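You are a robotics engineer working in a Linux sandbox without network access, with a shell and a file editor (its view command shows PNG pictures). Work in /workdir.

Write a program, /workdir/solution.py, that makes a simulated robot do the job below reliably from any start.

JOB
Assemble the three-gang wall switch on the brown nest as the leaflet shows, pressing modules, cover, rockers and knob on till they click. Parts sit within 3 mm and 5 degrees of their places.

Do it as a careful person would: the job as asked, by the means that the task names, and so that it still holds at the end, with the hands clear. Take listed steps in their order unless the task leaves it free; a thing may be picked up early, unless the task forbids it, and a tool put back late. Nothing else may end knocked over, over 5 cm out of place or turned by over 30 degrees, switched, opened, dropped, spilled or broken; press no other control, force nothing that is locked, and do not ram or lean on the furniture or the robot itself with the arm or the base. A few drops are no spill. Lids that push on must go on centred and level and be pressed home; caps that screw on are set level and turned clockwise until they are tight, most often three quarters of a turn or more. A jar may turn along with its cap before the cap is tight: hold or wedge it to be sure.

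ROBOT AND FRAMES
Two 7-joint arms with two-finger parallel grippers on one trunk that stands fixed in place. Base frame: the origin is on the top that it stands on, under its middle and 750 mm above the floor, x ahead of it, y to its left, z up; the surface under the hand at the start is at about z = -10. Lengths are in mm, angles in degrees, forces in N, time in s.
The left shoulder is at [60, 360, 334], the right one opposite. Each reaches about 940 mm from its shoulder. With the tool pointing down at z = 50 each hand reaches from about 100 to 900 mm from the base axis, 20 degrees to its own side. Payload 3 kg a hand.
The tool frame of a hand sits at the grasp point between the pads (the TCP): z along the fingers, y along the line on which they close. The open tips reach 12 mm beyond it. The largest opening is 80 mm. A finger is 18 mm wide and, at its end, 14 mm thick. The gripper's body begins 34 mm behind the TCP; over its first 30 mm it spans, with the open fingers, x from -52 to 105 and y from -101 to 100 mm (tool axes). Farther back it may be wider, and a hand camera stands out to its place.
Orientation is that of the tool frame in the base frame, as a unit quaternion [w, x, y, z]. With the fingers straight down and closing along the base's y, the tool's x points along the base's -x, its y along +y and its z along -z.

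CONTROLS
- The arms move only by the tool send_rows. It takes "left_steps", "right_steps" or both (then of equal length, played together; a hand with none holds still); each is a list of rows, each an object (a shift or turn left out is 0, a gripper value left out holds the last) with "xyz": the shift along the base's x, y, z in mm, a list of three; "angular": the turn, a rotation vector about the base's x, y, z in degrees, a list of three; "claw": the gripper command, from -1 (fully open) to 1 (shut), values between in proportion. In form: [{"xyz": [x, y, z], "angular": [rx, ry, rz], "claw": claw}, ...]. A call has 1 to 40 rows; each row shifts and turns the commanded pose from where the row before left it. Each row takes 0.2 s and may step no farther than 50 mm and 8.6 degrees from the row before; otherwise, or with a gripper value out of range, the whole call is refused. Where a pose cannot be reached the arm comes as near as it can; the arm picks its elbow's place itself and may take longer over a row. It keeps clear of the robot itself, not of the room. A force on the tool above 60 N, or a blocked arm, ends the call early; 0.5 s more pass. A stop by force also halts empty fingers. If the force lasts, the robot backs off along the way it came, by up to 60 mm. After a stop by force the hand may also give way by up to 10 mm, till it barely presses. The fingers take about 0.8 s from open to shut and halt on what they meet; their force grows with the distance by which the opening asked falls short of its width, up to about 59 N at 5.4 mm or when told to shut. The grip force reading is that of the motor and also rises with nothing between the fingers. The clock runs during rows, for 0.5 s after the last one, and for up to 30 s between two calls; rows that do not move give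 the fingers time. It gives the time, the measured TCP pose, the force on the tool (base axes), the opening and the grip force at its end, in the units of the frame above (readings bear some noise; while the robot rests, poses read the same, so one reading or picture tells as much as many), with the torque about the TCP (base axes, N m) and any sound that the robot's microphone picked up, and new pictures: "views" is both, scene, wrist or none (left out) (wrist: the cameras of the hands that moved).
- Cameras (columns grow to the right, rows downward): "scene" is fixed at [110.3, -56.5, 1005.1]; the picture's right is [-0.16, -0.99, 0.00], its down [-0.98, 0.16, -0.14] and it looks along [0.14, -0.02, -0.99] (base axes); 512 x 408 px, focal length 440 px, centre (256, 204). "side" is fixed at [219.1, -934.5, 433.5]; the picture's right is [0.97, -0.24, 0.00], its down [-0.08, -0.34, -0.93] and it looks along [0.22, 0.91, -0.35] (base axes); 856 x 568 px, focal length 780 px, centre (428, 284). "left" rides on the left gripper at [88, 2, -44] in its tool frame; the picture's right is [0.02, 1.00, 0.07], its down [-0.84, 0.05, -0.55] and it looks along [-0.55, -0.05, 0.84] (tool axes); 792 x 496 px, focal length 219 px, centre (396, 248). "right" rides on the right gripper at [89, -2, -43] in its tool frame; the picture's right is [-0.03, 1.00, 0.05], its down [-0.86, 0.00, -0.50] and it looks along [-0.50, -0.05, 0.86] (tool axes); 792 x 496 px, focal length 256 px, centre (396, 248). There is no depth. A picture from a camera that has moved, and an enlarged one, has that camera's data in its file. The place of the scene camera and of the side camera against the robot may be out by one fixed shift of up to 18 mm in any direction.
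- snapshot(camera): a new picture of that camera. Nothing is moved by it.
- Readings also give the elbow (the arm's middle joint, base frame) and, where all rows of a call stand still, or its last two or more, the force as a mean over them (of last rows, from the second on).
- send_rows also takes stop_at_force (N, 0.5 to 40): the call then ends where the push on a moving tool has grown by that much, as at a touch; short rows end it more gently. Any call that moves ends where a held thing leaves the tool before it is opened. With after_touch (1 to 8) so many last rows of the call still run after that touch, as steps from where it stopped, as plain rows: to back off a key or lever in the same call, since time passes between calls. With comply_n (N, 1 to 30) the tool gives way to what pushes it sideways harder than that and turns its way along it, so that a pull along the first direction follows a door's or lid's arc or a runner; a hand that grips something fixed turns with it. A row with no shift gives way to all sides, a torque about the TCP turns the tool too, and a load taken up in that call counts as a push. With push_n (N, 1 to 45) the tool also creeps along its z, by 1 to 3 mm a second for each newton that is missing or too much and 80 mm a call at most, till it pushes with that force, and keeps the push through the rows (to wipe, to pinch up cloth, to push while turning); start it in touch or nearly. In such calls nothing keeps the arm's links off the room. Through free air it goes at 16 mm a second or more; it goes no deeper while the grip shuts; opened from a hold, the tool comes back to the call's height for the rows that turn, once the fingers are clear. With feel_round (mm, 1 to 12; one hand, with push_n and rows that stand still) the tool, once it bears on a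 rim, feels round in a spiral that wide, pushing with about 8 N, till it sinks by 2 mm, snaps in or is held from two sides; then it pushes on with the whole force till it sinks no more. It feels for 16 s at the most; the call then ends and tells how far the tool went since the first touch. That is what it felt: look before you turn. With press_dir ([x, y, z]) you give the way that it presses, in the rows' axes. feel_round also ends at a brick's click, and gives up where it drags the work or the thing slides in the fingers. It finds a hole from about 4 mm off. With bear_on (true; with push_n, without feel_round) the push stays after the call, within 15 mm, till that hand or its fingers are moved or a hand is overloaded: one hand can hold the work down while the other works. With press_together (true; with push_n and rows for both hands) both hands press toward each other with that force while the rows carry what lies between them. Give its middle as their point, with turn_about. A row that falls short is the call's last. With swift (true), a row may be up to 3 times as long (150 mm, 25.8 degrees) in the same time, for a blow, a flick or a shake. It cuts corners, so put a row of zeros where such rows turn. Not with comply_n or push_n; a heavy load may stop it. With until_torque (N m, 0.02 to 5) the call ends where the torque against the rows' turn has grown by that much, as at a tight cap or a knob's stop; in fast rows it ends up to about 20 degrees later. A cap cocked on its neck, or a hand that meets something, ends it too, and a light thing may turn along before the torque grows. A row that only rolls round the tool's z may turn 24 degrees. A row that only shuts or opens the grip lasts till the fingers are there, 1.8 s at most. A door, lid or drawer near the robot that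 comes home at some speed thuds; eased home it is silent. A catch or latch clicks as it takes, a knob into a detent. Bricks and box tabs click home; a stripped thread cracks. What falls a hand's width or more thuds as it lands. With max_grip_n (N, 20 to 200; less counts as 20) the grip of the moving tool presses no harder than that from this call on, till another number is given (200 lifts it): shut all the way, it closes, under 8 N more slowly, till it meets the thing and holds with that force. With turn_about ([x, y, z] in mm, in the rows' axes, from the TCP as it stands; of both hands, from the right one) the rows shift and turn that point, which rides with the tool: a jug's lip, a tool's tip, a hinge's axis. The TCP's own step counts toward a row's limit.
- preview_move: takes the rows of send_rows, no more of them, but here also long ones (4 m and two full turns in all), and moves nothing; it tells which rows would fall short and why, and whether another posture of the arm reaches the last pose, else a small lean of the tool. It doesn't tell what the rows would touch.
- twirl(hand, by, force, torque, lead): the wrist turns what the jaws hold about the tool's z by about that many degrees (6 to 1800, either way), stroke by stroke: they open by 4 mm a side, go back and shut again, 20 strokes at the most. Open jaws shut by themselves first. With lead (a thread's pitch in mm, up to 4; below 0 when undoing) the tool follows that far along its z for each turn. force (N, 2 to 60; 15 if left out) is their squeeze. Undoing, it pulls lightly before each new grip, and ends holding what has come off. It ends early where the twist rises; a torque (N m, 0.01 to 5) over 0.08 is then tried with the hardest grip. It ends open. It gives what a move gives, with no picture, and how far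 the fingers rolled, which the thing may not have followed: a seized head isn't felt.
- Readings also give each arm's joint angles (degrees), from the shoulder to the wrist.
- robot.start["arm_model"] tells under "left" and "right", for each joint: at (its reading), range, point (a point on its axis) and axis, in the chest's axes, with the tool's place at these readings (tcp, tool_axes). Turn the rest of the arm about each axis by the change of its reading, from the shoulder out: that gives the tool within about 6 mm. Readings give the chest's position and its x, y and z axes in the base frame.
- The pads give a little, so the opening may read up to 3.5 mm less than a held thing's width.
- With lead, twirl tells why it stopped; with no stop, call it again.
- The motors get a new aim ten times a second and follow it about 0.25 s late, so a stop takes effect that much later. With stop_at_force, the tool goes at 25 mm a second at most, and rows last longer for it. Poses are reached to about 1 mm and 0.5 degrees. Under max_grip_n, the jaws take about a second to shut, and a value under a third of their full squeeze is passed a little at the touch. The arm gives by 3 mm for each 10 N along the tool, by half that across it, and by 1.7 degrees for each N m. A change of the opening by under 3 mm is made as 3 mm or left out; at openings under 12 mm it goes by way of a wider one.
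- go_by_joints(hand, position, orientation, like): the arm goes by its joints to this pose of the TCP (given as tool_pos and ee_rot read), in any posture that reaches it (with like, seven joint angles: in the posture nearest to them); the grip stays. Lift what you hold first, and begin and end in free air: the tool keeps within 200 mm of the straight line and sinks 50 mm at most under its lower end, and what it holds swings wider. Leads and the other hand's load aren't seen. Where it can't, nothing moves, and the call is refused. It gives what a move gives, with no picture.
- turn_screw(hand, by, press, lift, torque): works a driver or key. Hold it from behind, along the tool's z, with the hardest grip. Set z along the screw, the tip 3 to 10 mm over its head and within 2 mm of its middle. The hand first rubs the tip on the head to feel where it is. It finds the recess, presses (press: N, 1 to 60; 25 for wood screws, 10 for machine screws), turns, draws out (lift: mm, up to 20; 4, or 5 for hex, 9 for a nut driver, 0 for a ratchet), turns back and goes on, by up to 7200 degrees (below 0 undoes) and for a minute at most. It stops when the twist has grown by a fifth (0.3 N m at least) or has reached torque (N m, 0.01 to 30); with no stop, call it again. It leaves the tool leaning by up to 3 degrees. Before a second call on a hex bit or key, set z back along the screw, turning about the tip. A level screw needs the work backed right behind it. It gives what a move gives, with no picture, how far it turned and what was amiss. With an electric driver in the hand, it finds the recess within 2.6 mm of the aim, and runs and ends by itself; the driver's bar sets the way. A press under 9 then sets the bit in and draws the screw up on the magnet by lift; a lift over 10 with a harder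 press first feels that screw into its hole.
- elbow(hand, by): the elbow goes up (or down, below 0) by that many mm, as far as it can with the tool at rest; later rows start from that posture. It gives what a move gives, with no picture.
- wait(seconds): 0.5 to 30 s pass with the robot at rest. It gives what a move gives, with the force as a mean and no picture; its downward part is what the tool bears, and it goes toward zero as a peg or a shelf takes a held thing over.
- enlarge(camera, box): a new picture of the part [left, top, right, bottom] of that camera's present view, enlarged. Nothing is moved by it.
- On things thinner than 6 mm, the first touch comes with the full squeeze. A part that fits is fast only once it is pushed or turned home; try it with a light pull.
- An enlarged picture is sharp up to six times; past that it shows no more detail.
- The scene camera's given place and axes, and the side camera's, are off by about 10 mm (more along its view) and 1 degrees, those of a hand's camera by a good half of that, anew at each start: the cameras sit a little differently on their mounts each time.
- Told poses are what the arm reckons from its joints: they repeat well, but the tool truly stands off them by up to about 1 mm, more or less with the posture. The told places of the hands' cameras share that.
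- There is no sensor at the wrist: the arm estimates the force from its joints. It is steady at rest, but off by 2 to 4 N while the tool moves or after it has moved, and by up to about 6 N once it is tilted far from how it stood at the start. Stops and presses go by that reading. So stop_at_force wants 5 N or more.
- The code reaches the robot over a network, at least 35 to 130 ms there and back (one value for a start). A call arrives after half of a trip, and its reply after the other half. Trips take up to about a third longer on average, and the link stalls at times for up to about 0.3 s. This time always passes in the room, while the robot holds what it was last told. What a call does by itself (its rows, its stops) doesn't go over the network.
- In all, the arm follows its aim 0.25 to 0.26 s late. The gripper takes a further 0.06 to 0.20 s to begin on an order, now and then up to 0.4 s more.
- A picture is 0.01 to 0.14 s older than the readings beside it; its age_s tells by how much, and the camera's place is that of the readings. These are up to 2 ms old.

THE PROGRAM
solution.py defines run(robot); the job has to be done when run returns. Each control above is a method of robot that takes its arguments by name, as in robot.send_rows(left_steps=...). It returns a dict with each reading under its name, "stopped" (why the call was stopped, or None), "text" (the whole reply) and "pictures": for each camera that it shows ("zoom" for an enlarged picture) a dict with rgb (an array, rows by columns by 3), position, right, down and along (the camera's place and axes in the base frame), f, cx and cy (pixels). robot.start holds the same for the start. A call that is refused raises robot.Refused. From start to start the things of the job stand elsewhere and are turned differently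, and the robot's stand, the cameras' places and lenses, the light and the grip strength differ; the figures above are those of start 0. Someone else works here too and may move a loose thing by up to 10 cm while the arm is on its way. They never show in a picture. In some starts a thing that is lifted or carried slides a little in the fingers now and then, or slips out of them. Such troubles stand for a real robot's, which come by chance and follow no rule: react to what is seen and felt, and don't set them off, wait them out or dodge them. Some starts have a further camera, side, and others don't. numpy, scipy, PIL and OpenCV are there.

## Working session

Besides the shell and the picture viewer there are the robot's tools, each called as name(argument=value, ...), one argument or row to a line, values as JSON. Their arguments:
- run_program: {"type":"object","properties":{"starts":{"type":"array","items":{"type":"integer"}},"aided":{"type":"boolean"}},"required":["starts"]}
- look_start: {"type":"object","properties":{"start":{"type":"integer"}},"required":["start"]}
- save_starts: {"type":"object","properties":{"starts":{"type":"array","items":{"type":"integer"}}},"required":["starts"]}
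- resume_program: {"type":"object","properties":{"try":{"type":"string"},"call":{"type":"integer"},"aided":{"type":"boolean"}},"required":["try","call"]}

Start 0 reads:
clock: 0.0
left_tool_pos: [545.2, 126.1, 249.2]
left_ee_rot: [0.0, 0.0, 1.0, 0.0]
left_ft_force: [0.0, 0.0, 0.0]
left_torque: [0.0, 0.0, 0.0]
left_width: 80.0
left_finger_force: 0.0
left_joint angles: [54.3, 4.8, -28.8, 126.4, 3.0, 49.4, 23.5]
left_elbow: [149.8, 302.9, 643.1]
right_tool_pos: [568.9, -371.6, 273.0]
right_ee_rot: [0.001, -0.001, 1.0, 0.0]
right_ft_force: [0.0, 0.0, 0.0]
right_torque: [0.0, 0.0, 0.0]
right_width: 80.0
right_finger_force: 0.1
right_joint angles: [-1.1, -2.5, -0.2, 130.9, 0.0, 51.6, -1.3]
right_elbow: [128.0, -361.8, 653.0]
chest position: [0.2, 0.1, 334.0]
chest axes: [[1.0, 0.0, 0.0], [0.0, 1.0, 0.0], [0.0, 0.0, 1.0]]
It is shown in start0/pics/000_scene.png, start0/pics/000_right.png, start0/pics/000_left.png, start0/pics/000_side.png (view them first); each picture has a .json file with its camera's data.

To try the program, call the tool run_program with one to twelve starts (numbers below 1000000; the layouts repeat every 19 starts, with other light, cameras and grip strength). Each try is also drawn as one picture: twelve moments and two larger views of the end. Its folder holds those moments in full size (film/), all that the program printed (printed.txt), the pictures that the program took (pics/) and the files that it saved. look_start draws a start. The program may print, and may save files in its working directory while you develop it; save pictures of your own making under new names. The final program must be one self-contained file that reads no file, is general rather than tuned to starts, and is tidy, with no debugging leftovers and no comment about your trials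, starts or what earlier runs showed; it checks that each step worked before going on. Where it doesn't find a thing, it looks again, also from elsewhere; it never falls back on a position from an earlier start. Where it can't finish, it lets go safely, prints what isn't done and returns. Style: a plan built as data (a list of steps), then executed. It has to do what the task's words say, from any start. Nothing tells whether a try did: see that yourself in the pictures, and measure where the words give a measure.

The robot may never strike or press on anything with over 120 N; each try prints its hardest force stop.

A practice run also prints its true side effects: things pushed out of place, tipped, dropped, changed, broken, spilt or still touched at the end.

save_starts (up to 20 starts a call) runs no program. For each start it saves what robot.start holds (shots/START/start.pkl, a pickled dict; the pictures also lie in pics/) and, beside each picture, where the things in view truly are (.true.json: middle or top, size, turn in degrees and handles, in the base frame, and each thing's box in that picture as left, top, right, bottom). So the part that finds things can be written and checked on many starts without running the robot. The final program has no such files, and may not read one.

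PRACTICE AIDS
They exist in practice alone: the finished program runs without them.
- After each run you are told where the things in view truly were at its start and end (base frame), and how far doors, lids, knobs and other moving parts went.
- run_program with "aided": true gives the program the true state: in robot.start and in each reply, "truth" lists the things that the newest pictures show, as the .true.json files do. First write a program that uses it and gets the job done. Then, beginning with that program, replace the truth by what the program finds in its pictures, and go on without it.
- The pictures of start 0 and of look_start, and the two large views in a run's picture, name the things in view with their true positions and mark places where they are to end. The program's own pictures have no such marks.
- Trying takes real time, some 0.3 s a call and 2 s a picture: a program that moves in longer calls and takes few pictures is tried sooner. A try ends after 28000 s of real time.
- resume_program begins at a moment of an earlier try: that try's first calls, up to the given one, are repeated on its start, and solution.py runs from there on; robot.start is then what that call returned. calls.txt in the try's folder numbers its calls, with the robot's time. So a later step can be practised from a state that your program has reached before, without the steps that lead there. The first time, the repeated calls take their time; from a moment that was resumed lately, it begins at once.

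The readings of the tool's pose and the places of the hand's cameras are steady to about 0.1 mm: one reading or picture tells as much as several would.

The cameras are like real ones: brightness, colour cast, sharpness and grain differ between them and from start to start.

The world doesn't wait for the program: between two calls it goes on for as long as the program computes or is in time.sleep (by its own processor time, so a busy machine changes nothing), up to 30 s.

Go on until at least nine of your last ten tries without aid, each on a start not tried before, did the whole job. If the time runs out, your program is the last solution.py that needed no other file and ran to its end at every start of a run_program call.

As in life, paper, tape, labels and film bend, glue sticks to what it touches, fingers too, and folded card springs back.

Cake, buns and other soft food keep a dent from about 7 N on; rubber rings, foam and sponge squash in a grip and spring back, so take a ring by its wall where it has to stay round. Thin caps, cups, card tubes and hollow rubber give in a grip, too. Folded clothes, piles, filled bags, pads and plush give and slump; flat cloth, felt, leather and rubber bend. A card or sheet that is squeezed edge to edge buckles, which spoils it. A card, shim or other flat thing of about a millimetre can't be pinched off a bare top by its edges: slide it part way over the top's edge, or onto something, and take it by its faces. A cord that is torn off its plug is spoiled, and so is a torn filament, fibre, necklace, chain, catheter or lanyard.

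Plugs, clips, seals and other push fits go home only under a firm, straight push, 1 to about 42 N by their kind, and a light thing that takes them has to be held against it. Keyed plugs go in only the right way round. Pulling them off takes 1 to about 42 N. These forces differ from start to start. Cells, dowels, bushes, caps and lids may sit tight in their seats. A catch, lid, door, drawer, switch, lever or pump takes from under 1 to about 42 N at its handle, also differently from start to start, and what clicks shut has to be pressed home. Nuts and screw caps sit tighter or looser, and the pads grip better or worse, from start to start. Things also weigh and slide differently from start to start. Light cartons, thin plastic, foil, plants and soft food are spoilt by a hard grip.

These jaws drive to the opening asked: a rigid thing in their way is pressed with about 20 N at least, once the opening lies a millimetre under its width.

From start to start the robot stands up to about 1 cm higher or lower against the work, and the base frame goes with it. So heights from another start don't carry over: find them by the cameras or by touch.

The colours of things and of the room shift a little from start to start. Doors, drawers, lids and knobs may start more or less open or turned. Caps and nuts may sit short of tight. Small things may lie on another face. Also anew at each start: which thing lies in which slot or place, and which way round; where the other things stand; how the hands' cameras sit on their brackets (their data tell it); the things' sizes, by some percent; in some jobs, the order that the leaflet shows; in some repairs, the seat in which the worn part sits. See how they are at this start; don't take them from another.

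```bash
cd /workdir && ls -laR . | head -60 && cat start0/pics/*.json
```

```text
.:
total 16
drwxr-xr-x  4 agent agent 4096 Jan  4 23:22 .
drwxr-xr-x 22 root  root  4096 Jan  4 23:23 ..
drwxr-xr-x  2 agent agent 4096 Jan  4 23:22 pics
drwxr-xr-x  3 agent agent 4096 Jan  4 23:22 start0

./pics:
total 8
drwxr-xr-x 2 agent agent 4096 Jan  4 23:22 .
drwxr-xr-x 4 agent agent 4096 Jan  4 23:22 ..

./start0:
total 12
drwxr-xr-x 3 agent agent 4096 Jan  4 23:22 .
drwxr-xr-x 4 agent agent 4096 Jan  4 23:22 ..
drwxr-xr-x 2 agent agent 4096 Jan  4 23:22 pics

./start0/pics:
total 2224
drwxr-xr-x 2 agent agent   4096 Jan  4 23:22 .
drwxr-xr-x 3 agent agent   4096 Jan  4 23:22 ..
-rw-r--r-- 1 agent agent    197 Jan  1  1970 000_left.json
-rw-r--r-- 1 agent agent 528946 Jan  1  1970 000_left.png
-rw-r--r-- 1 agent agent    198 Jan  1  1970 000_right.json
-rw-r--r-- 1 agent agent 595851 Jan  1  1970 000_right.png
-rw-r--r-- 1 agent agent    195 Jan  1  1970 000_scene.json
-rw-r--r-- 1 agent agent 282557 Jan  1  1970 000_scene.png
-rw-r--r-- 1 agent agent    193 Jan  1  1970 000_side.json
-rw-r--r-- 1 agent agent 835793 Jan  1  1970 000_side.png
{"position": [456.3, 127.7, 294.4], "right": [-0.0167, 0.9977, -0.0657], "down": [0.8366, 0.0499, 0.5455], "along": [0.5475, -0.0459, -0.8355], "f": 218.8, "cx": 396.0, "cy": 248.0, "age_s": 0.046}{"position": [479.5, -374.1, 316.4], "right": [0.0291, 0.9985, -0.0453], "down": [0.8627, -0.0022, 0.5057], "along": [0.5048, -0.0538, -0.8615], "f": 256.2, "cx": 396.0, "cy": 248.0, "age_s": 0.039}{"position": [110.3, -56.5, 1005.1], "right": [-0.1577, -0.9875, 0.0], "down": [-0.9771, 0.156, -0.145], "along": [0.1432, -0.0229, -0.9894], "f": 439.8, "cx": 256.0, "cy": 204.0, "age_s": 0.104}{"position": [219.1, -934.5, 433.5], "right": [0.9713, -0.238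, 0.0], "down": [-0.0845, -0.3448, -0.9349], "along": [0.2225, 0.908, -0.355], "f": 780.3, "cx": 428.0, "cy": 284.0, "age_s": 0.106}
```

View /workdir/start0/pics/000_scene.png

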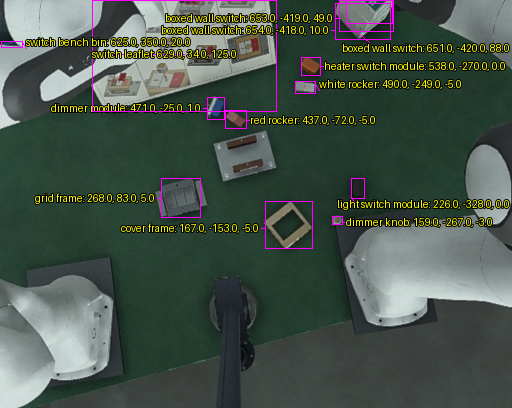

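View /workdir/start0/pics/000_right.png

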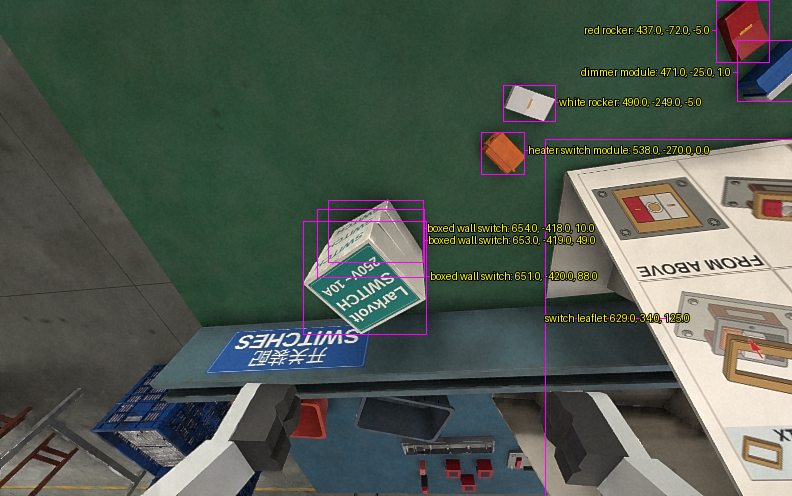

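View /workdir/start0/pics/000_left.png

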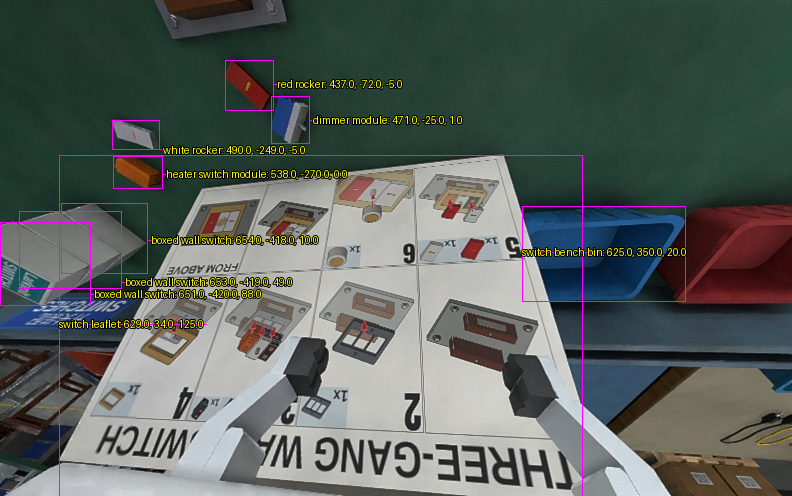

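View /workdir/start0/pics/000_side.png

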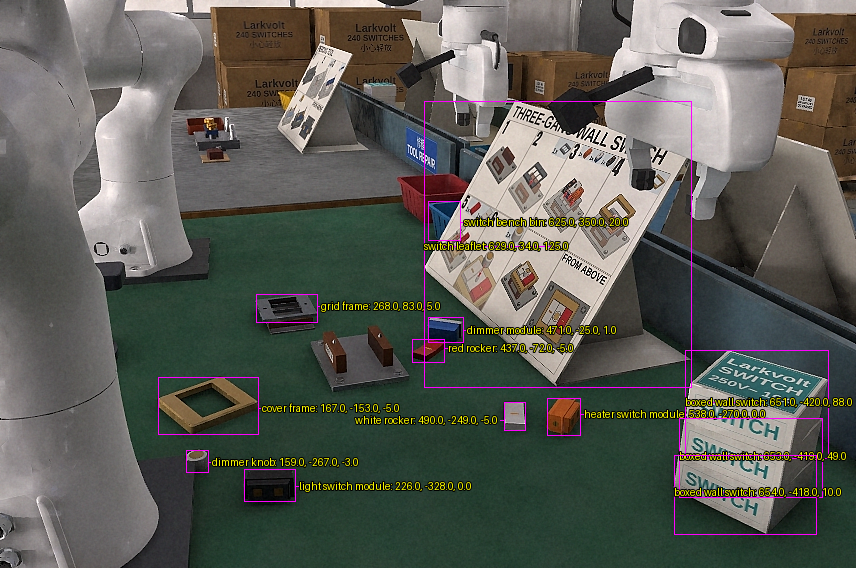

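save_starts(
  starts=[0,1,2,3,4,5,6,7,8,9,10,11,12,13,14,15,16,17,18],
)

```text
shots/0: start.pkl, pics/000_scene.true.json, pics/000_right.true.json, pics/000_left.true.json, pics/000_side.true.json
shots/1: start.pkl, pics/000_scene.true.json, pics/000_right.true.json, pics/000_left.true.json, pics/000_side.true.json
shots/2: start.pkl, pics/000_scene.true.json, pics/000_right.true.json, pics/000_left.true.json, pics/000_side.true.json
shots/3: start.pkl, pics/000_scene.true.json, pics/000_right.true.json, pics/000_left.true.json, pics/000_side.true.json
shots/4: start.pkl, pics/000_scene.true.json, pics/000_right.true.json, pics/000_left.true.json, pics/000_side.true.json
shots/5: start.pkl, pics/000_scene.true.json, pics/000_right.true.json, pics/000_left.true.json, pics/000_side.true.json
shots/6: start.pkl, pics/000_scene.true.json, pics/000_right.true.json, pics/000_left.true.json, pics/000_side.true.json
shots/7: start.pkl, pics/000_scene.true.json, pics/000_right.true.json, pics/000_left.true.json, pics/000_side.true.json
shots/8: start.pkl, pics/000_scene.true.json, pics/000_right.true.json, pics/000_left.true.json, pics/000_side.true.json
shots/9: start.pkl, pics/000_scene.true.json, pics/000_right.true.json, pics/000_left.true.json, pics/000_side.true.json
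shots/10: start.pkl, pics/000_scene.true.json, pics/000_right.true.json, pics/000_left.true.json, pics/000_side.true.json
shots/11: start.pkl, pics/000_scene.true.json, pics/000_right.true.json, pics/000_left.true.json, pics/000_side.true.json
shots/12: start.pkl, pics/000_scene.true.json, pics/000_right.true.json, pics/000_left.true.json, pics/000_side.true.json
shots/13: start.pkl, pics/000_scene.true.json, pics/000_right.true.json, pics/000_left.true.json, pics/000_side.true.json
shots/14: start.pkl, pics/000_scene.true.json, pics/000_right.true.json, pics/000_left.true.json, pics/000_side.true.json
shots/15: start.pkl, pics/000_scene.true.json, pics/000_right.true.json, pics/000_left.true.json, pics/000_side.true.json
shots/16: start.pkl, pics/000_scene.true.json, pics/000_right.true.json, pics/000_left.true.json, pics/000_side.true.json
shots/17: start.pkl, pics/000_scene.true.json, pics/000_right.true.json, pics/000_left.true.json, pics/000_side.true.json
shots/18: start.pkl, pics/000_scene.true.json, pics/000_right.true.json, pics/000_left.true.json, pics/000_side.true.json
```

```bash
cd /workdir && nproc && free -g && python3 -c "
import sys, numpy, scipy, cv2, PIL
print(sys.version, numpy.__version__, scipy.__version__, cv2.__version__, PIL.__version__)"; pip list 2>/dev/null | head -50
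```

```text
2
               total        used        free      shared  buff/cache   available
Mem:               3           0           3           0           0           3
Swap:              0           0           0
3.13.15 (main, Aug  5 2026, 12:25:43) [GCC 15.3.0] 2.3.5 1.16.1 4.12.0 12.3.0
```

```bash
cd /workdir && ls shots/*/pics | head -30; cat shots/0/pics/000_scene.true.json; echo; cat shots/0/pics/000_side.true.json; python3 -c "
import pickle
s=pickle.load(open('shots/0/start.pkl','rb'))
for k,v in s.items():
    if k=='pictures':
        for c,p in v.items(): print(c,{a:(b.shape if hasattr(b,'shape') and a=='rgb' else b) for a,b in p.items()})
    else: print(k,v)
"
```

```text
shots/0/pics:
000_left.json
000_left.png
000_left.true.json
000_right.json
000_right.png
000_right.true.json
000_scene.json
000_scene.png
000_scene.true.json
000_side.json
000_side.png
000_side.true.json

shots/1/pics:
000_left.json
000_left.png
000_left.true.json
000_right.json
000_right.png
000_right.true.json
000_scene.json
000_scene.png
000_scene.true.json
000_side.json
000_side.png
000_side.true.json

shots/10/pics:
000_left.json
{"time_s": 0.0, "things": [{"name": "grid frame", "centre": [268.0, 83.0, 5.0], "size": [74.0, 74.0, 5.0], "yaw": -84.0, "tilt": 0, "foot_top_z": [2.0, 7.0], "box": [161, 178, 200, 217]}, {"name": "light switch module", "centre": [226.0, -328.0, 0.0], "size": [21.0, 45.0, 25.0], "yaw": 81.0, "tilt": 87, "foot_top_z": [-11.0, 12.0], "box": [351, 178, 364, 198]}, {"name": "dimmer module", "centre": [471.0, -25.0, 1.0], "size": [21.0, 45.0, 35.0], "yaw": -121.0, "tilt": 87, "foot_top_z": [-11.0, 12.0], "box": [207, 97, 224, 119]}, {"name": "heater switch module", "centre": [538.0, -270.0, 0.0], "size": [21.0, 45.0, 25.0], "yaw": 139.0, "tilt": 87, "foot_top_z":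 [-11.0, 12.0], "box": [301, 57, 320, 75]}, {"name": "cover frame", "centre": [167.0, -153.0, -5.0], "size": [80.0, 80.0, 10.0], "yaw": 119.0, "tilt": 0, "foot_top_z": [-10.0, 1.0], "box": [265, 201, 312, 248]}, {"name": "white rocker", "centre": [490.0, -249.0, -5.0], "size": [21.0, 45.0, 8.0], "yaw": -18.0, "tilt": 0, "foot_top_z": [-10.0, -1.0], "box": [295, 81, 315, 93]}, {"name": "red rocker", "centre": [437.0, -72.0, -5.0], "size": [21.0, 45.0, 8.0], "yaw": -44.0, "tilt": 0, "foot_top_z": [-10.0, -1.0], "box": [225, 110, 246, 128]}, {"name": "dimmer knob", "centre": [159.0, -267.0, -3.0], "size": [20.0, 20.0, 13.0], "yaw": 29.0, "tilt": 0, "foot_top_z": [-10.0, 3.0], "box": [332, 216, 342, 224]}, {"name": "boxed wall switch", "centre": [651.0, -420.0, 88.0], "size": [89.0, 89.0, 39.0], "yaw": -54.0, "tilt": 0, "foot_top_z": [68.0, 107.0], "box": [346, 0, 392, 23]}, {"name": "switch leaflet", "centre": [629.0, 34.0, 125.0], "size": [426.0, 195.0, 269.0], "yaw": -82.0, "tilt": 0, "foot_top_z": [-10.0, 259.0], "box": [92, 0, 276, 111]}, {"name": "boxed wall switch", "centre": [653.0, -419.0, 49.0], "size": [89.0, 89.0, 39.0], "yaw": -57.0, "tilt": 0, "foot_top_z": [29.0, 68.0], "box": [339, 0, 393, 31]}, {"name": "boxed wall switch", "centre": [654.0, -418.0, 10.0], "size": [89.0, 89.0, 39.0], "yaw": -60.0, "tilt": 0, "foot_top_z": [-10.0, 29.0], "box": [335, 3, 390, 39]}, {"name": "switch bench bin", "centre": [625.0, 350.0, 20.0], "size": [160.0, 120.0, 60.0], "yaw": -83.0, "tilt": 0, "foot_top_z": [-10.0, 50.0], "box": [1, 41, 22, 47]}]}
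{"time_s": 0.0, "things": [{"name": "grid frame", "centre": [268.0, 83.0, 5.0], "size": [74.0, 74.0, 5.0], "yaw": -84.0, "tilt": 0, "foot_top_z": [2.0, 7.0], "box": [256, 294, 317, 322]}, {"name": "light switch module", "centre": [226.0, -328.0, 0.0], "size": [21.0, 45.0, 25.0], "yaw": 81.0, "tilt": 87, "foot_top_z": [-11.0, 12.0], "box": [244, 469, 295, 501]}, {"name": "dimmer module", "centre": [471.0, -25.0, 1.0], "size": [21.0, 45.0, 35.0], "yaw": -121.0, "tilt": 87, "foot_top_z": [-11.0, 12.0], "box": [428, 317, 463, 342]}, {"name": "heater switch module", "centre": [538.0, -270.0, 0.0], "size": [21.0, 45.0, 25.0], "yaw": 139.0, "tilt": 87, "foot_top_z": [-11.0, 12.0], "box": [547, 398, 580, 435]}, {"name": "cover frame", "centre": [167.0, -153.0, -5.0], "size": [80.0, 80.0, 10.0], "yaw": 119.0, "tilt": 0, "foot_top_z": [-10.0, 1.0], "box": [158, 377, 258, 434]}, {"name": "white rocker", "centre": [490.0, -249.0, -5.0], "size": [21.0, 45.0, 8.0], "yaw": -18.0, "tilt": 0, "foot_top_z": [-10.0, -1.0], "box": [504, 402, 525, 430]}, {"name": "red rocker", "centre": [437.0, -72.0, -5.0], "size": [21.0, 45.0, 8.0], "yaw": -44.0, "tilt": 0, "foot_top_z": [-10.0, -1.0], "box": [412, 339, 444, 362]}, {"name": "dimmer knob", "centre": [159.0, -267.0, -3.0], "size": [20.0, 20.0, 13.0], "yaw": 29.0, "tilt": 0, "foot_top_z": [-10.0, 3.0], "box": [186, 450, 208, 472]}, {"name": "boxed wall switch", "centre": [651.0, -420.0, 88.0], "size": [89.0, 89.0, 39.0], "yaw": -54.0, "tilt": 0, "foot_top_z": [68.0, 107.0], "box": [685, 350, 828, 458]}, {"name": "switch leaflet", "centre": [629.0, 34.0, 125.0], "size": [426.0, 195.0, 269.0], "yaw": -82.0, "tilt": 0, "foot_top_z": [-10.0, 259.0], "box": [424, 101, 691, 387]}, {"name": "boxed wall switch", "centre": [653.0, -419.0, 49.0], "size":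 [89.0, 89.0, 39.0], "yaw": -57.0, "tilt": 0, "foot_top_z": [29.0, 68.0], "box": [679, 418, 822, 497]}, {"name": "boxed wall switch", "centre": [654.0, -418.0, 10.0], "size": [89.0, 89.0, 39.0], "yaw": -60.0, "tilt": 0, "foot_top_z": [-10.0, 29.0], "box": [674, 455, 816, 534]}, {"name": "switch bench bin", "centre": [625.0, 350.0, 20.0], "size": [160.0, 120.0, 60.0], "yaw": -83.0, "tilt": 0, "foot_top_z": [-10.0, 50.0], "box": [428, 201, 460, 240]}]}stopped None
text clock: 0.0
left_tool_pos: [545.2, 126.1, 249.2]
left_ee_rot: [0.0, 0.0, 1.0, 0.0]
left_ft_force: [0.0, 0.0, 0.0]
left_torque: [0.0, 0.0, 0.0]
left_width: 80.0
left_finger_force: 0.0
left_joint angles: [54.3, 4.8, -28.8, 126.4, 3.0, 49.4, 23.5]
left_elbow: [149.8, 302.9, 643.1]
right_tool_pos: [568.9, -371.6, 273.0]
right_ee_rot: [0.001, -0.001, 1.0, 0.0]
right_ft_force: [0.0, 0.0, 0.0]
right_torque: [0.0, 0.0, 0.0]
right_width: 80.0
right_finger_force: 0.1
right_joint angles: [-1.1, -2.5, -0.2, 130.9, 0.0, 51.6, -1.3]
right_elbow: [128.0, -361.8, 653.0]
chest position: [0.2, 0.1, 334.0]
chest axes: [[1.0, 0.0, 0.0], [0.0, 1.0, 0.0], [0.0, 0.0, 1.0]]
clock 0.0
left_tool_pos [545.2, 126.1, 249.2]
left_ee_rot [0.0, 0.0, 1.0, 0.0]
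left_ft_force [0.0, 0.0, 0.0]
left_torque [0.0, 0.0, 0.0]
left_width 80.0
left_finger_force 0.0
left_joint angles [54.3, 4.8, -28.8, 126.4, 3.0, 49.4, 23.5]
left_elbow [149.8, 302.9, 643.1]
right_tool_pos [568.9, -371.6, 273.0]
right_ee_rot [0.001, -0.001, 1.0, 0.0]
right_ft_force [0.0, 0.0, 0.0]
right_torque [0.0, 0.0, 0.0]
right_width 80.0
right_finger_force 0.1
right_joint angles [-1.1, -2.5, -0.2, 130.9, 0.0, 51.6, -1.3]
right_elbow [128.0, -361.8, 653.0]
chest position [0.2, 0.1, 334.0]
chest axes [[1.0, 0.0, 0.0], [0.0, 1.0, 0.0], [0.0, 0.0, 1.0]]
scene {'position': array([ 110.3,  -56.5, 1005.1]), 'right': array([-0.1577, -0.9875,  0.    ]), 'down': array([-0.9771,  0.156 , -0.145 ]), 'along': array([ 0.1432, -0.0229, -0.9894]), 'f': 439.8, 'cx': 256.0, 'cy': 204.0, 'age_s': 0.104, 'rgb': (408, 512, 3)}
right {'position': array([ 479.5, -374.1,  316.4]), 'right': array([ 0.0291,  0.9985, -0.0453]), 'down': array([ 0.8627, -0.0022,  0.5057]), 'along': array([ 0.5048, -0.0538, -0.8615]), 'f': 256.2, 'cx': 396.0, 'cy': 248.0, 'age_s': 0.039, 'rgb': (496, 792, 3)}
left {'position': array([456.3, 127.7, 294.4]), 'right': array([-0.0167,  0.9977, -0.0657]), 'down': array([0.8366, 0.0499, 0.5455]), 'along': array([ 0.5475, -0.0459, -0.8355]), 'f': 218.8, 'cx': 396.0, 'cy': 248.0, 'age_s': 0.046, 'rgb': (496, 792, 3)}
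side {'position': array([ 219.1, -934.5,  433.5]), 'right': array([ 0.9713, -0.238 ,  0.    ]), 'down': array([-0.0845, -0.3448, -0.9349]), 'along': array([ 0.2225,  0.908 , -0.355 ]), 'f': 780.3, 'cx': 428.0, 'cy': 284.0, 'age_s': 0.106, 'rgb': (568, 856, 3)}
arm_model {'left': {'at': [54.29, 4.77, -28.84, 126.4, 3.04, 49.45, 23.51], 'range': [[-164.0, 164.0], [-99.0, 99.0], [-164.0, 164.0], [6.0, 174.0], [-164.0, 164.0], [-33.0, 179.0], [-209.0, 119.0]], 'point': [[60.0, 360.0, 0.0], [60.0, 360.0, 0.0], [75.3, 338.7, 314.9], [149.7, 303.4, 308.9], [464.5, 161.4, 122.0], [464.5, 161.4, 122.0], [545.2, 126.2, 15.0]], 'axis': [[0.0, 0.0, -1.0], [0.8119, 0.5838, 0.0], [-0.0485, 0.0675, -0.9965], [0.4307, 0.9016, 0.0401], [-0.6966, 0.3038, 0.65], [0.3997, 0.9167, -0.0002], [-0.0001, 0.0002, 1.0]], 'slides': [False, False, False, False, False, False, False], 'tcp': [545.2, 126.1, -85.0], 'tool_axes': [[-1.0, 0.0008, -0.0001], [0.0008, 1.0, -0.0002], [0.0001, -0.0002, -1.0]]}, 'right': {'at': [-1.06, -2.54, -0.24, 130.89, -0.05, 51.56, -1.32], 'range': [[-164.0, 164.0], [-99.0, 99.0], [-164.0, 164.0], [6.0, 174.0], [-164.0, 164.0], [-33.0, 179.0], [-209.0, 119.0]], 'point': [[60.0, -360.0, 0.0], [60.0, -360.0, 0.0], [46.0, -359.7, 315.7], [128.4, -361.6, 319.4], [480.6, -369.5, 145.8], [480.6, -369.5, 145.8], [568.8, -371.5, 39.0]], 'axis': [[0.0, 0.0, 1.0], [0.0184, 0.9998, 0.0], [-0.0443, 0.0008, 0.999], [0.0226, 0.9997, 0.0002], [0.7841, -0.0176, -0.6204], [0.0221, 0.9998, -0.0004], [0.0016, -0.0005, -1.0]], 'slides': [False, False, False, False, False, False, False], 'tcp': [569.0, -371.6, -61.0], 'tool_axes': [[-1.0, -0.001, -0.0016], [-0.001, 1.0, -0.0005], [0.0016, -0.0005, -1.0]]}}
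```

```bash
cd /workdir && mkdir -p v && python3 -c "
from PIL import Image
import numpy as np
for g in range(0,19,6):
    ims=[Image.open(f'shots/{i}/pics/000_scene.png').convert('RGB') for i in range(g,min(19,g+6))]
    W=Image.new('RGB',(512*3,408*2))
    for k,im in enumerate(ims): W.paste(im,((k%3)*512,(k//3)*408))
    W.save(f'v/scenes{g}.png')
"
```

```text
(no output)
```

View /workdir/v/scenes0.png

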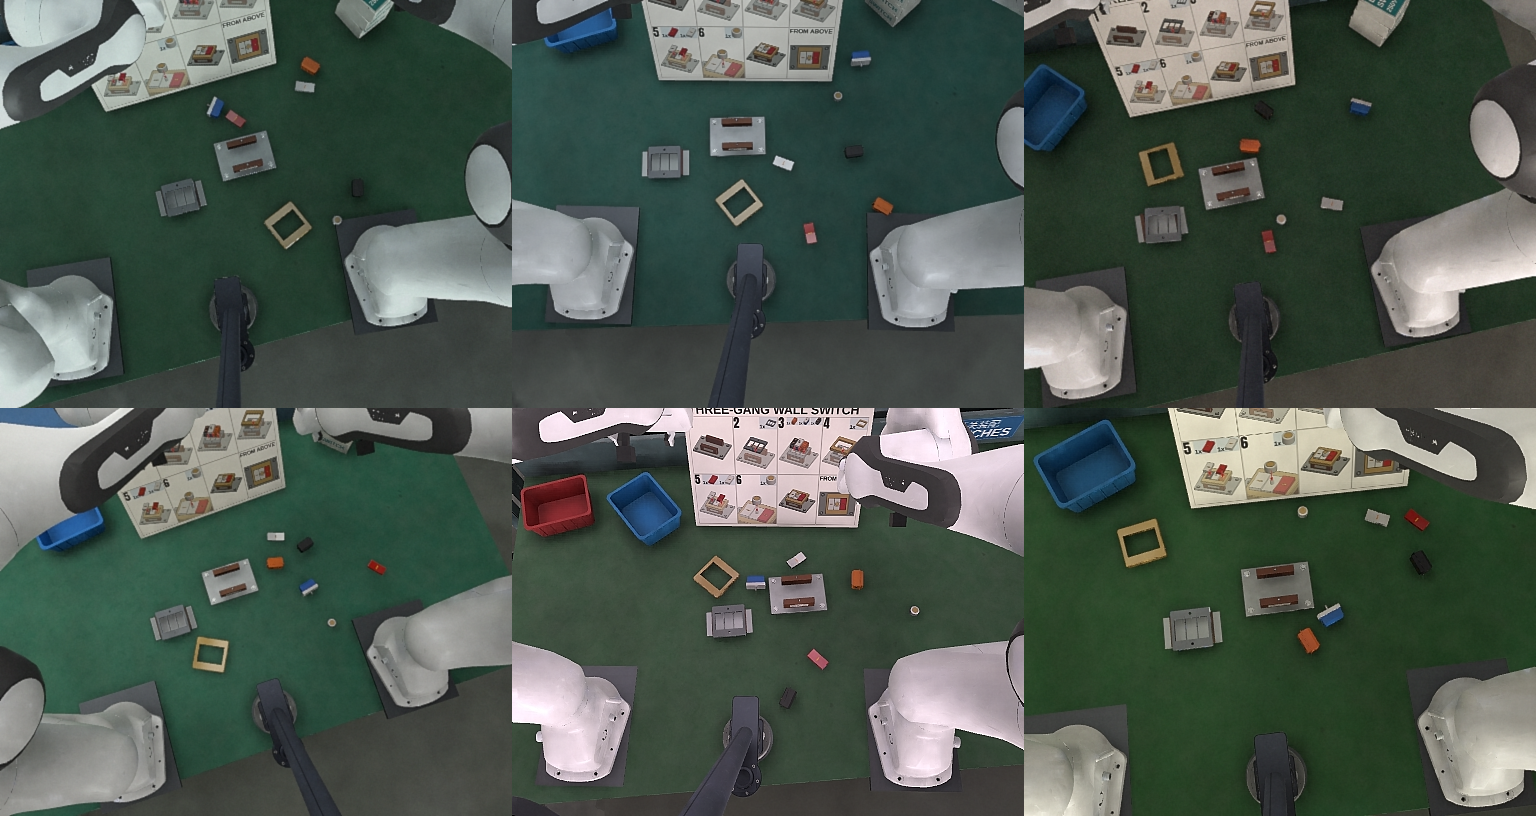

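View /workdir/v/scenes6.png

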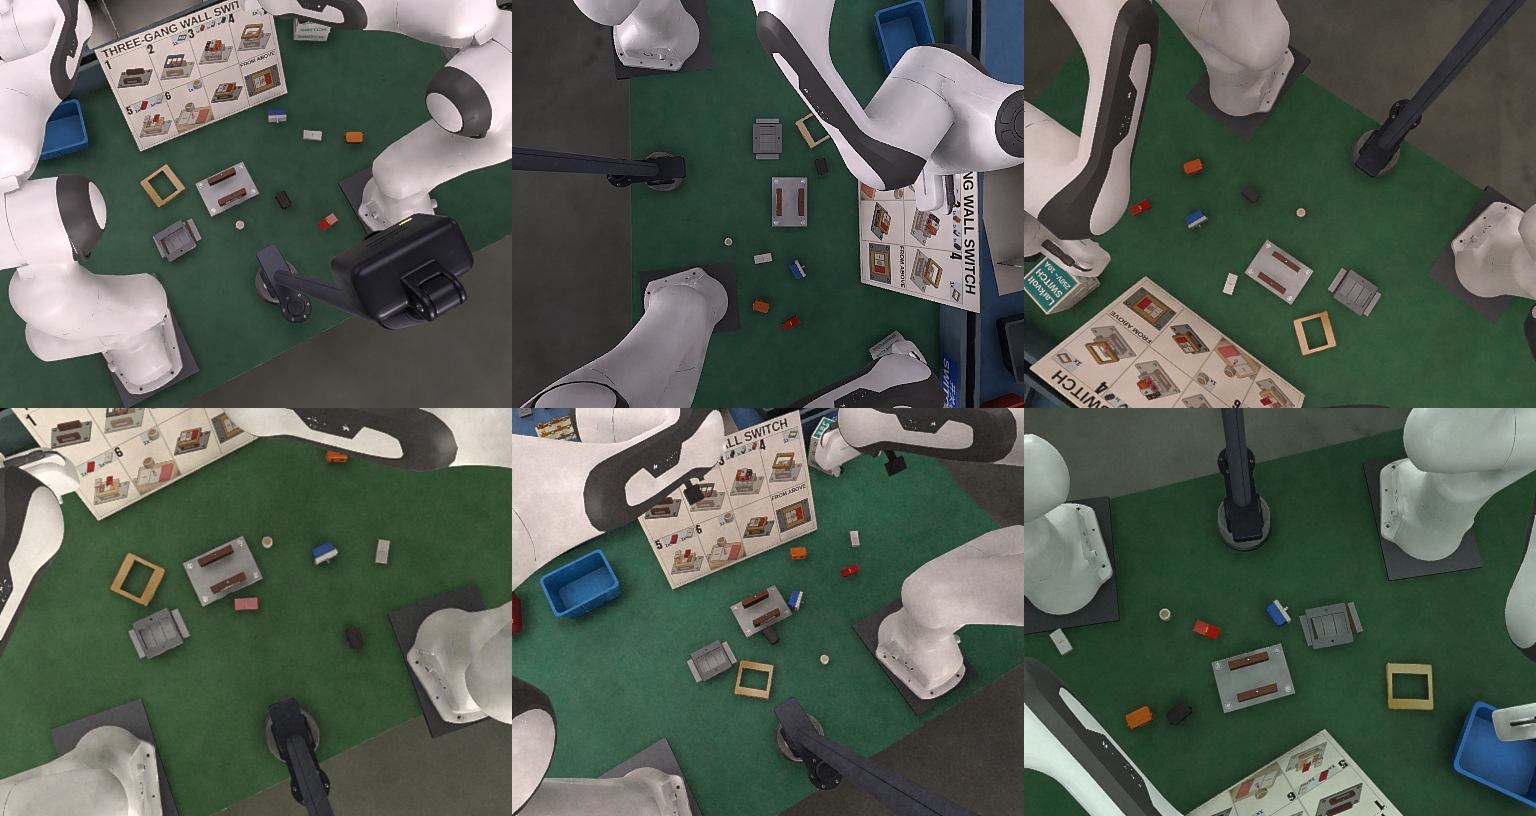

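View /workdir/v/scenes12.png

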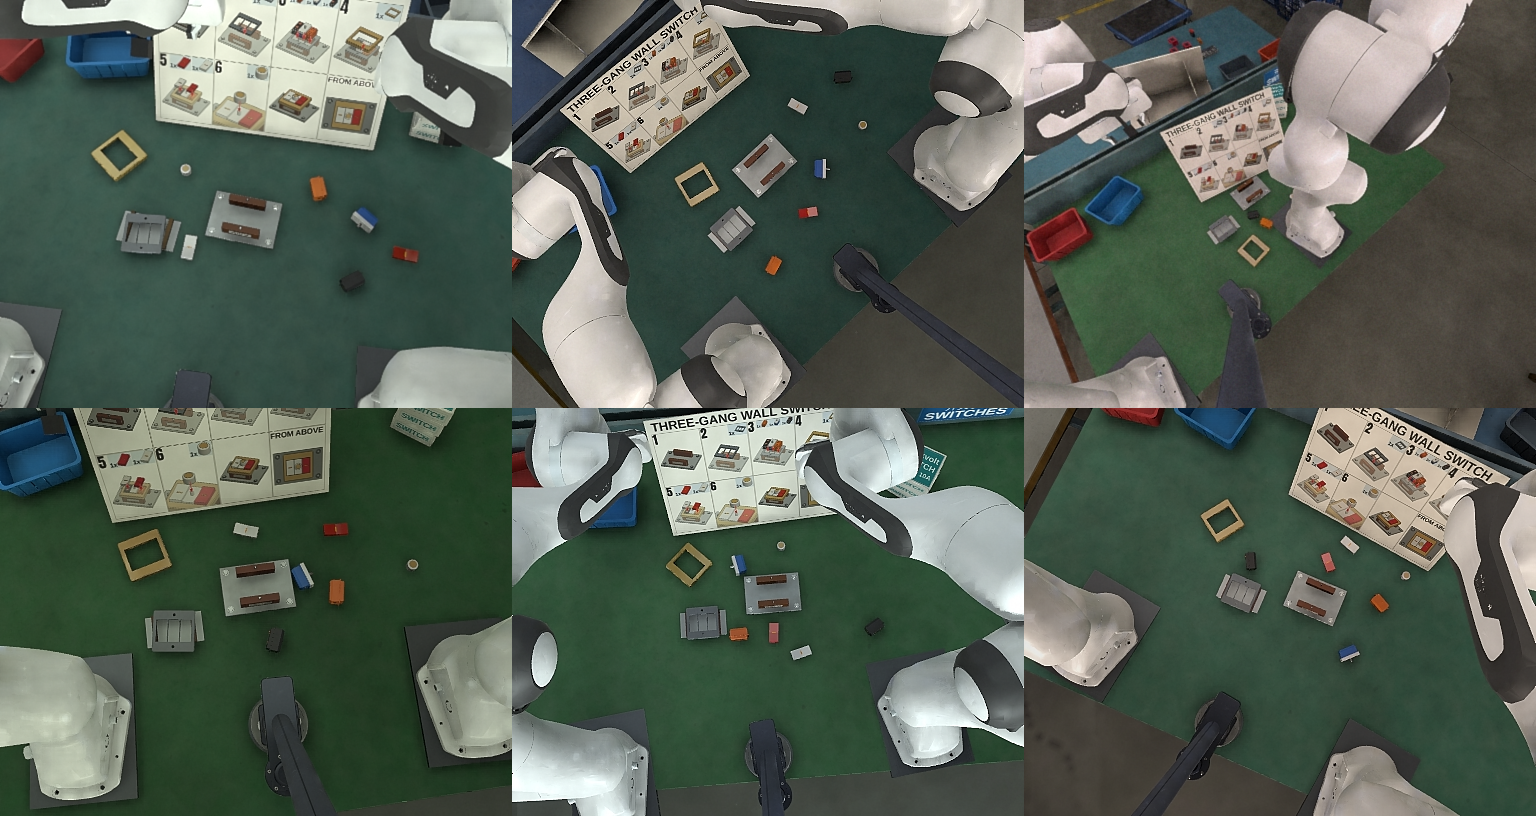

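```bash
cd /workdir && python3 -c "
import json,glob,pickle
for i in range(19):
    T={}
    for f in sorted(glob.glob(f'shots/{i}/pics/*.true.json')):
        for t in json.load(open(f))['things']:
            T[(t['name'],tuple(t['centre']))]=t
    s=pickle.load(open(f'shots/{i}/start.pkl','rb'))
    print('== start',i,list(s['pictures']), s['left_tool_pos'], s['right_tool_pos'],[(p['rgb'].shape[1],p['f']) for p in s['pictures'].values()])
    print('; '.join(f\"{k[0].replace('switch ','').replace('module','m')} {[int(a) for a in t['centre']]} y{t['yaw']:.0f} t{t['tilt']}\" for k,t in sorted(T.items()) if not ('boxed' in k[0] and t['foot_top_z'][0]>10)))
"
```

```text
== start 0 ['scene', 'right', 'left', 'side'] [545.2, 126.1, 249.2] [568.9, -371.6, 273.0] [(512, 439.8), (792, 256.2), (792, 218.8), (856, 780.3)]
boxed wall switch [654, -418, 10] y-60 t0; cover frame [167, -153, -5] y119 t0; dimmer knob [159, -267, -3] y29 t0; dimmer m [471, -25, 1] y-121 t87; grid frame [268, 83, 5] y-84 t0; heater m [538, -270, 0] y139 t87; light m [226, -328, 0] y81 t87; red rocker [437, -72, -5] y-44 t0; bench bin [625, 350, 20] y-83 t0; leaflet [629, 34, 125] y-82 t0; white rocker [490, -249, -5] y-18 t0
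== start 1 ['scene', 'right', 'left', 'side'] [501.7, 199.6, 308.6] [583.9, -229.0, 301.2] [(512, 441.1), (792, 254.2), (792, 251.4), (856, 780.3)]
boxed wall switch [695, -333, 11] y-135 t0; cover frame [174, 33, -3] y-50 t0; dimmer knob [438, -195, -2] y125 t0; dimmer m [531, -249, 2] y7 t87; grid frame [264, 208, 6] y-87 t0; heater m [172, -296, 2] y-30 t87; light m [301, -232, 2] y-170 t87; red rocker [108, -131, -4] y-78 t0; bench bin [605, 427, 22] y-71 t0; leaflet [569, 30, 123] y-89 t0; white rocker [270, -68, -4] y-19 t0
== start 2 ['scene', 'right', 'left', 'side'] [594.7, 219.0, 264.8] [603.1, -276.9, 333.8] [(512, 463.7), (792, 253.2), (792, 256.3), (856, 780.3)]
boxed wall switch [652, -403, 12] y-47 t0; cover frame [375, 156, -2] y9 t0; dimmer knob [204, -92, 0] y69 t0; dimmer m [440, -320, 4] y154 t87; grid frame [235, 166, 7] y-95 t0; heater m [383, -50, 4] y165 t87; light m [464, -96, 4] y-48 t87; red rocker [160, -57, -3] y92 t0; strip bench bin [874, -354, 23] y71 t0; strip leaflet [932, 72, 117] y89 t0; bench bin [533, 394, 23] y-43 t0; leaflet [601, 22, 117] y-87 t0; white rocker [220, -210, -3] y159 t0
== start 3 ['scene', 'right', 'left', 'side'] [554.6, 74.3, 338.1] [509.9, -285.9, 277.7] [(512, 379.2), (792, 246.0), (792, 265.4), (856, 780.3)]
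boxed wall switch [679, -411, 11] y-134 t0; cover frame [179, 111, -4] y-116 t0; dimmer knob [165, -208, -2] y32 t0; dimmer m [267, -181, 1] y14 t87; grid frame [285, 180, 5] y-89 t0; heater m [359, -117, 1] y-12 t87; light m [385, -210, 1] y-162 t87; red rocker [271, -374, -5] y-48 t0; bench bin [623, 368, 21] y-79 t0; leaflet [644, 2, 123] y-86 t0; white rocker [432, -143, -5] y162 t0
== start 4 ['scene', 'right', 'left', 'side'] [512.9, 192.0, 339.5] [440.2, -272.9, 258.6] [(512, 434.1), (792, 219.8), (792, 247.0), (856, 780.3)]
boxed wall switch [703, -422, 17] y-146 t0; cover frame [387, 90, 4] y50 t0; dimmer knob [299, -391, 6] y168 t0; dimmer m [365, -9, 10] y1 t87; grid frame [267, 53, 14] y-85 t0; heater m [379, -259, 10] y87 t87; light m [86, -87, 10] y-115 t87; red rocker [178, -157, 4] y137 t0; bench bin [561, 278, 29] y-140 t0; leaflet [629, -59, 132] y-90 t0; white rocker [434, -110, 4] y-143 t0
== start 5 ['scene', 'right', 'left', 'side'] [625.3, 182.2, 347.9] [495.0, -233.9, 277.9] [(512, 517.5), (792, 226.8), (792, 243.8), (856, 780.3)]
boxed wall switch [668, -466, 19] y-78 t0; cover frame [469, 213, 4] y101 t0; dimmer knob [494, -111, 6] y-156 t0; dimmer m [280, -135, 10] y-158 t87; grid frame [282, 128, 14] y-90 t0; heater m [233, -88, 9] y-67 t87; light m [359, -324, 9] y-70 t87; red rocker [449, -333, 3] y133 t0; bench bin [626, 302, 29] y-65 t0; leaflet [628, -110, 137] y-91 t0; white rocker [464, -257, 3] y154 t0
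== start 6 ['scene', 'right', 'left', 'side'] [617.3, 241.3, 330.2] [511.6, -259.4, 321.2] [(512, 560.5), (792, 233.8), (792, 235.9), (856, 780.3)]
boxed wall switch [606, -420, 9] y-118 t0; cover frame [356, 150, -4] y-169 t0; dimmer knob [172, 18, -3] y-74 t0; dimmer m [394, -204, 1] y-23 t87; grid frame [207, 181, 5] y-84 t0; heater m [249, -358, 1] y154 t87; light m [180, -111, 1] y-88 t87; red rocker [79, -187, -5] y9 t0; bench bin [606, 342, 20] y-100 t0; leaflet [557, -55, 125] y-93 t0; white rocker [307, -266, -5] y148 t0
== start 7 ['scene', 'right', 'left', 'side'] [529.8, -41.3, 337.9] [476.0, -473.9, 304.1] [(512, 364.5), (792, 267.3), (792, 232.5), (856, 780.3)]
boxed wall switch [566, -561, 17] y-151 t0; cover frame [416, 76, 4] y-65 t0; dimmer knob [151, -204, 5] y14 t0; dimmer m [331, -298, 9] y-157 t87; grid frame [284, 61, 13] y-96 t0; heater m [220, -386, 9] y-112 t87; light m [420, -28, 9] y10 t87; red rocker [296, -445, 3] y115 t0; leaflet [615, -137, 140] y-94 t0; white rocker [238, -259, 3] y-86 t0
== start 8 ['scene', 'right', 'left', 'side'] [655.5, 105.8, 257.1] [488.9, -330.4, 336.2] [(512, 425.4), (792, 258.0), (792, 236.3), (856, 780.3)]
boxed wall switch [659, -386, 17] y-105 t0; cover frame [419, 130, 4] y-128 t0; dimmer knob [217, -58, 5] y29 t0; dimmer m [378, -241, 9] y-113 t87; grid frame [290, 150, 13] y-87 t0; heater m [282, -325, 9] y-123 t87; light m [255, -178, 9] y-3 t87; red rocker [433, -368, 3] y64 t0; strip leaflet [979, 11, 141] y93 t0; bench bin [636, 350, 29] y-88 t0; leaflet [649, -31, 141] y-89 t0; white rocker [447, -90, 3] y-71 t0
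== start 9 ['scene', 'right', 'left', 'side'] [472.6, 260.6, 300.8] [536.1, -118.2, 304.1] [(512, 478.9), (792, 216.1), (792, 250.2), (856, 780.3)]
boxed wall switch [692, -254, 14] y-93 t0; cover frame [388, 194, 0] y-44 t0; dimmer knob [375, -79, 1] y3 t0; dimmer m [312, -180, 5] y7 t87; grid frame [270, 188, 9] y-84 t0; heater m [502, -274, 5] y-20 t87; light m [134, -180, 5] y86 t87; red rocker [270, 2, -1] y164 t0; bench bin [582, 433, 24] y-29 t0; leaflet [649, 56, 117] y-81 t0; white rocker [281, -294, -1] y62 t0
== start 10 ['scene', 'right', 'left', 'side'] [484.9, -17.2, 346.4] [386.4, -364.7, 306.2] [(512, 375.6), (792, 266.8), (792, 249.7), (856, 732.3)]
boxed wall switch [644, -515, 13] y-154 t0; cover frame [168, 20, -1] y-130 t0; dimmer knob [121, -151, 0] y-142 t0; dimmer m [288, -179, 4] y41 t87; grid frame [261, 87, 8] y-92 t0; heater m [406, -258, 4] y-28 t87; light m [241, -71, 4] y96 t87; red rocker [290, -350, -2] y-8 t0; leaflet [568, -142, 132] y-96 t0; white rocker [366, -421, -2] y62 t0
== start 11 ['scene', 'right', 'left', 'side'] [456.4, 343.7, 309.4] [646.4, -160.4, 331.0] [(512, 536.2), (792, 229.6), (792, 210.8), (856, 694.0)]
boxed wall switch [629, -351, 14] y-91 t0; cover frame [366, 255, -1] y-101 t0; dimmer knob [161, -174, 0] y-42 t0; dimmer m [192, 41, 4] y-65 t87; grid frame [231, 128, 8] y-88 t0; heater m [345, -238, 4] y-163 t87; light m [348, -168, 4] y-149 t87; red rocker [202, -101, -2] y-30 t0; bench bin [510, 385, 23] y-124 t0; bench bin [523, 605, 23] y-112 t0; leaflet [575, -65, 120] y-68 t0; white rocker [183, -370, -2] y-64 t0
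== start 12 ['scene', 'right', 'left', 'side'] [555.9, 111.7, 288.9] [482.3, -314.5, 265.9] [(512, 542.6), (792, 243.7), (792, 211.9), (856, 775.9)]
boxed wall switch [624, -397, 15] y-101 t0; cover frame [471, 226, 2] y-130 t0; dimmer knob [454, 89, 3] y5 t0; dimmer m [387, -261, 7] y-38 t87; grid frame [312, 143, 11] y-87 t0; heater m [443, -171, 7] y106 t87; light m [268, -245, 7] y-146 t87; red rocker [332, -341, 1] y174 t0; bench bin [707, 286, 27] y-80 t0; leaflet [652, -57, 136] y-92 t0; white rocker [298, 57, 1] y-93 t0
== start 13 ['scene', 'right', 'left', 'side'] [577.1, 357.4, 313.2] [645.8, -178.8, 317.7] [(512, 560.5), (792, 257.5), (792, 242.5), (856, 780.3)]
boxed wall switch [649, -345, 14] y-78 t0; cover frame [427, 142, 1] y-102 t0; dimmer knob [249, -264, 3] y102 t0; dimmer m [240, -113, 7] y46 t87; grid frame [286, 156, 10] y-90 t0; heater m [149, 141, 6] y-162 t87; light m [372, -311, 6] y-39 t87; red rocker [184, -13, 0] y-34 t0; strip leaflet [939, 17, 119] y100 t0; bench bin [590, 381, 26] y-109 t0; bench bin [647, 585, 26] y-77 t0; leaflet [639, 44, 119] y-94 t0; white rocker [397, -178, 0] y108 t0
== start 14 ['scene', 'right', 'left', 'side'] [551.3, -95.6, 320.6] [68.6, -779.8, 348.1] [(512, 243.5), (792, 249.9), (792, 247.4), (856, 780.3)]
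cover frame [113, -145, 4] y3 t0; dimmer knob [159, -398, 5] y67 t0; dimmer m [365, -656, 9] y-161 t87; grid frame [252, -121, 13] y-96 t0; heater m [151, -248, 9] y-72 t87; light m [212, -237, 9] y-31 t87; red rocker [162, -645, 3] y-83 t0; bench bin [614, 93, 28] y-73 t0; leaflet [439, -354, 128] y-105 t0; white rocker [117, -494, 3] y-118 t0
== start 15 ['scene', 'right', 'left', 'side'] [528.6, 287.1, 250.5] [523.4, -125.2, 257.4] [(512, 507.9), (792, 244.5), (792, 223.3), (856, 780.3)]
boxed wall switch [608, -374, 11] y-127 t0; cover frame [354, 229, -3] y107 t0; dimmer knob [280, -297, -1] y21 t0; dimmer m [276, -81, 3] y109 t87; grid frame [192, 179, 6] y-96 t0; heater m [239, -140, 3] y80 t87; light m [156, -11, 3] y-109 t87; red rocker [371, -157, -4] y-2 t0; strip leaflet [867, 80, 133] y100 t0; bench bin [535, 645, 22] y-79 t0; bench bin [577, 430, 22] y-73 t0; leaflet [545, 74, 133] y-87 t0; white rocker [386, 23, -4] y161 t0
== start 16 ['scene', 'right', 'left', 'side'] [624.8, 209.5, 249.6] [497.0, -258.1, 309.0] [(512, 560.5), (792, 247.3), (792, 240.4), (856, 749.6)]
boxed wall switch [582, -478, 17] y-135 t0; cover frame [478, 102, 5] y-142 t0; dimmer knob [480, -127, 6] y43 t0; dimmer m [452, -13, 10] y-86 t87; grid frame [328, 93, 14] y-97 t0; heater m [283, 14, 10] y-5 t87; light m [238, -301, 10] y24 t87; red rocker [273, -67, 4] y-102 t0; bench bin [669, 277, 30] y-99 t0; bench bin [764, 499, 30] y-86 t0; leaflet [645, -90, 134] y-93 t0; white rocker [213, -120, 4] y-172 t0
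== start 17 ['scene', 'right', 'left', 'side'] [618.7, 238.1, 278.0] [534.8, -245.6, 324.1] [(512, 404.8), (792, 264.7), (792, 262.0), (856, 780.3)]
boxed wall switch [674, -356, 15] y-123 t0; cover frame [420, 245, 1] y153 t0; dimmer knob [525, -216, 3] y-172 t0; dimmer m [286, -187, 6] y53 t87; grid frame [286, 111, 10] y-83 t0; heater m [432, -192, 6] y160 t87; light m [365, 130, 6] y-55 t87; red rocker [460, -34, 0] y139 t0; bench bin [583, 599, 26] y-74 t0; bench bin [645, 392, 26] y-92 t0; leaflet [654, -61, 121] y-90 t0; white rocker [525, -59, 0] y-12 t0
== start 18 ['scene', 'right', 'left', 'side'] [525.4, 121.1, 304.6] [519.5, -317.4, 327.8] [(512, 560.5), (792, 267.2), (792, 226.5), (856, 711.8)]
boxed wall switch [644, -517, 10] y-40 t0; cover frame [417, 107, -4] y-7 t0; dimmer knob [440, -253, -3] y93 t0; dimmer m [458, -177, 1] y-32 t87; grid frame [281, 49, 5] y-90 t0; heater m [333, -246, 1] y-55 t87; light m [324, -378, 1] y157 t87; red rocker [219, -107, -5] y-178 t0; bench bin [603, 285, 20] y-34 t0; leaflet [616, -176, 128] y-93 t0; white rocker [145, -155, -5] y-143 t0
```

```bash
cd /workdir && cat > solution.py <<'EOF'
import numpy as np, pickle
def run(robot):
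    print(robot.start.keys())
    print(robot.start.get('truth'))
    for cam,box in [('side',[420,95,700,390]),('side',[240,280,420,400]),('side',[150,365,330,505]),('side',[400,305,480,370]),('side',[495,385,595,445]),
                    ('scene',[92,0,280,115]),('scene',[200,120,290,192]),('scene',[140,165,225,233]),('left',[100,150,560,440]),('left',[190,270,330,420]),('left',[310,270,450,420]),('left',[190,170,340,280]),('left',[320,150,530,275])]:
        r=robot.enlarge(camera=cam,box=box)
        z=r['pictures']['zoom']
        print(cam,box,z['rgb'].shape,z['f'],z['cx'],z['cy'],list(r.keys()))
    print(r['text'])
EOF
```

```text
(no output)
```

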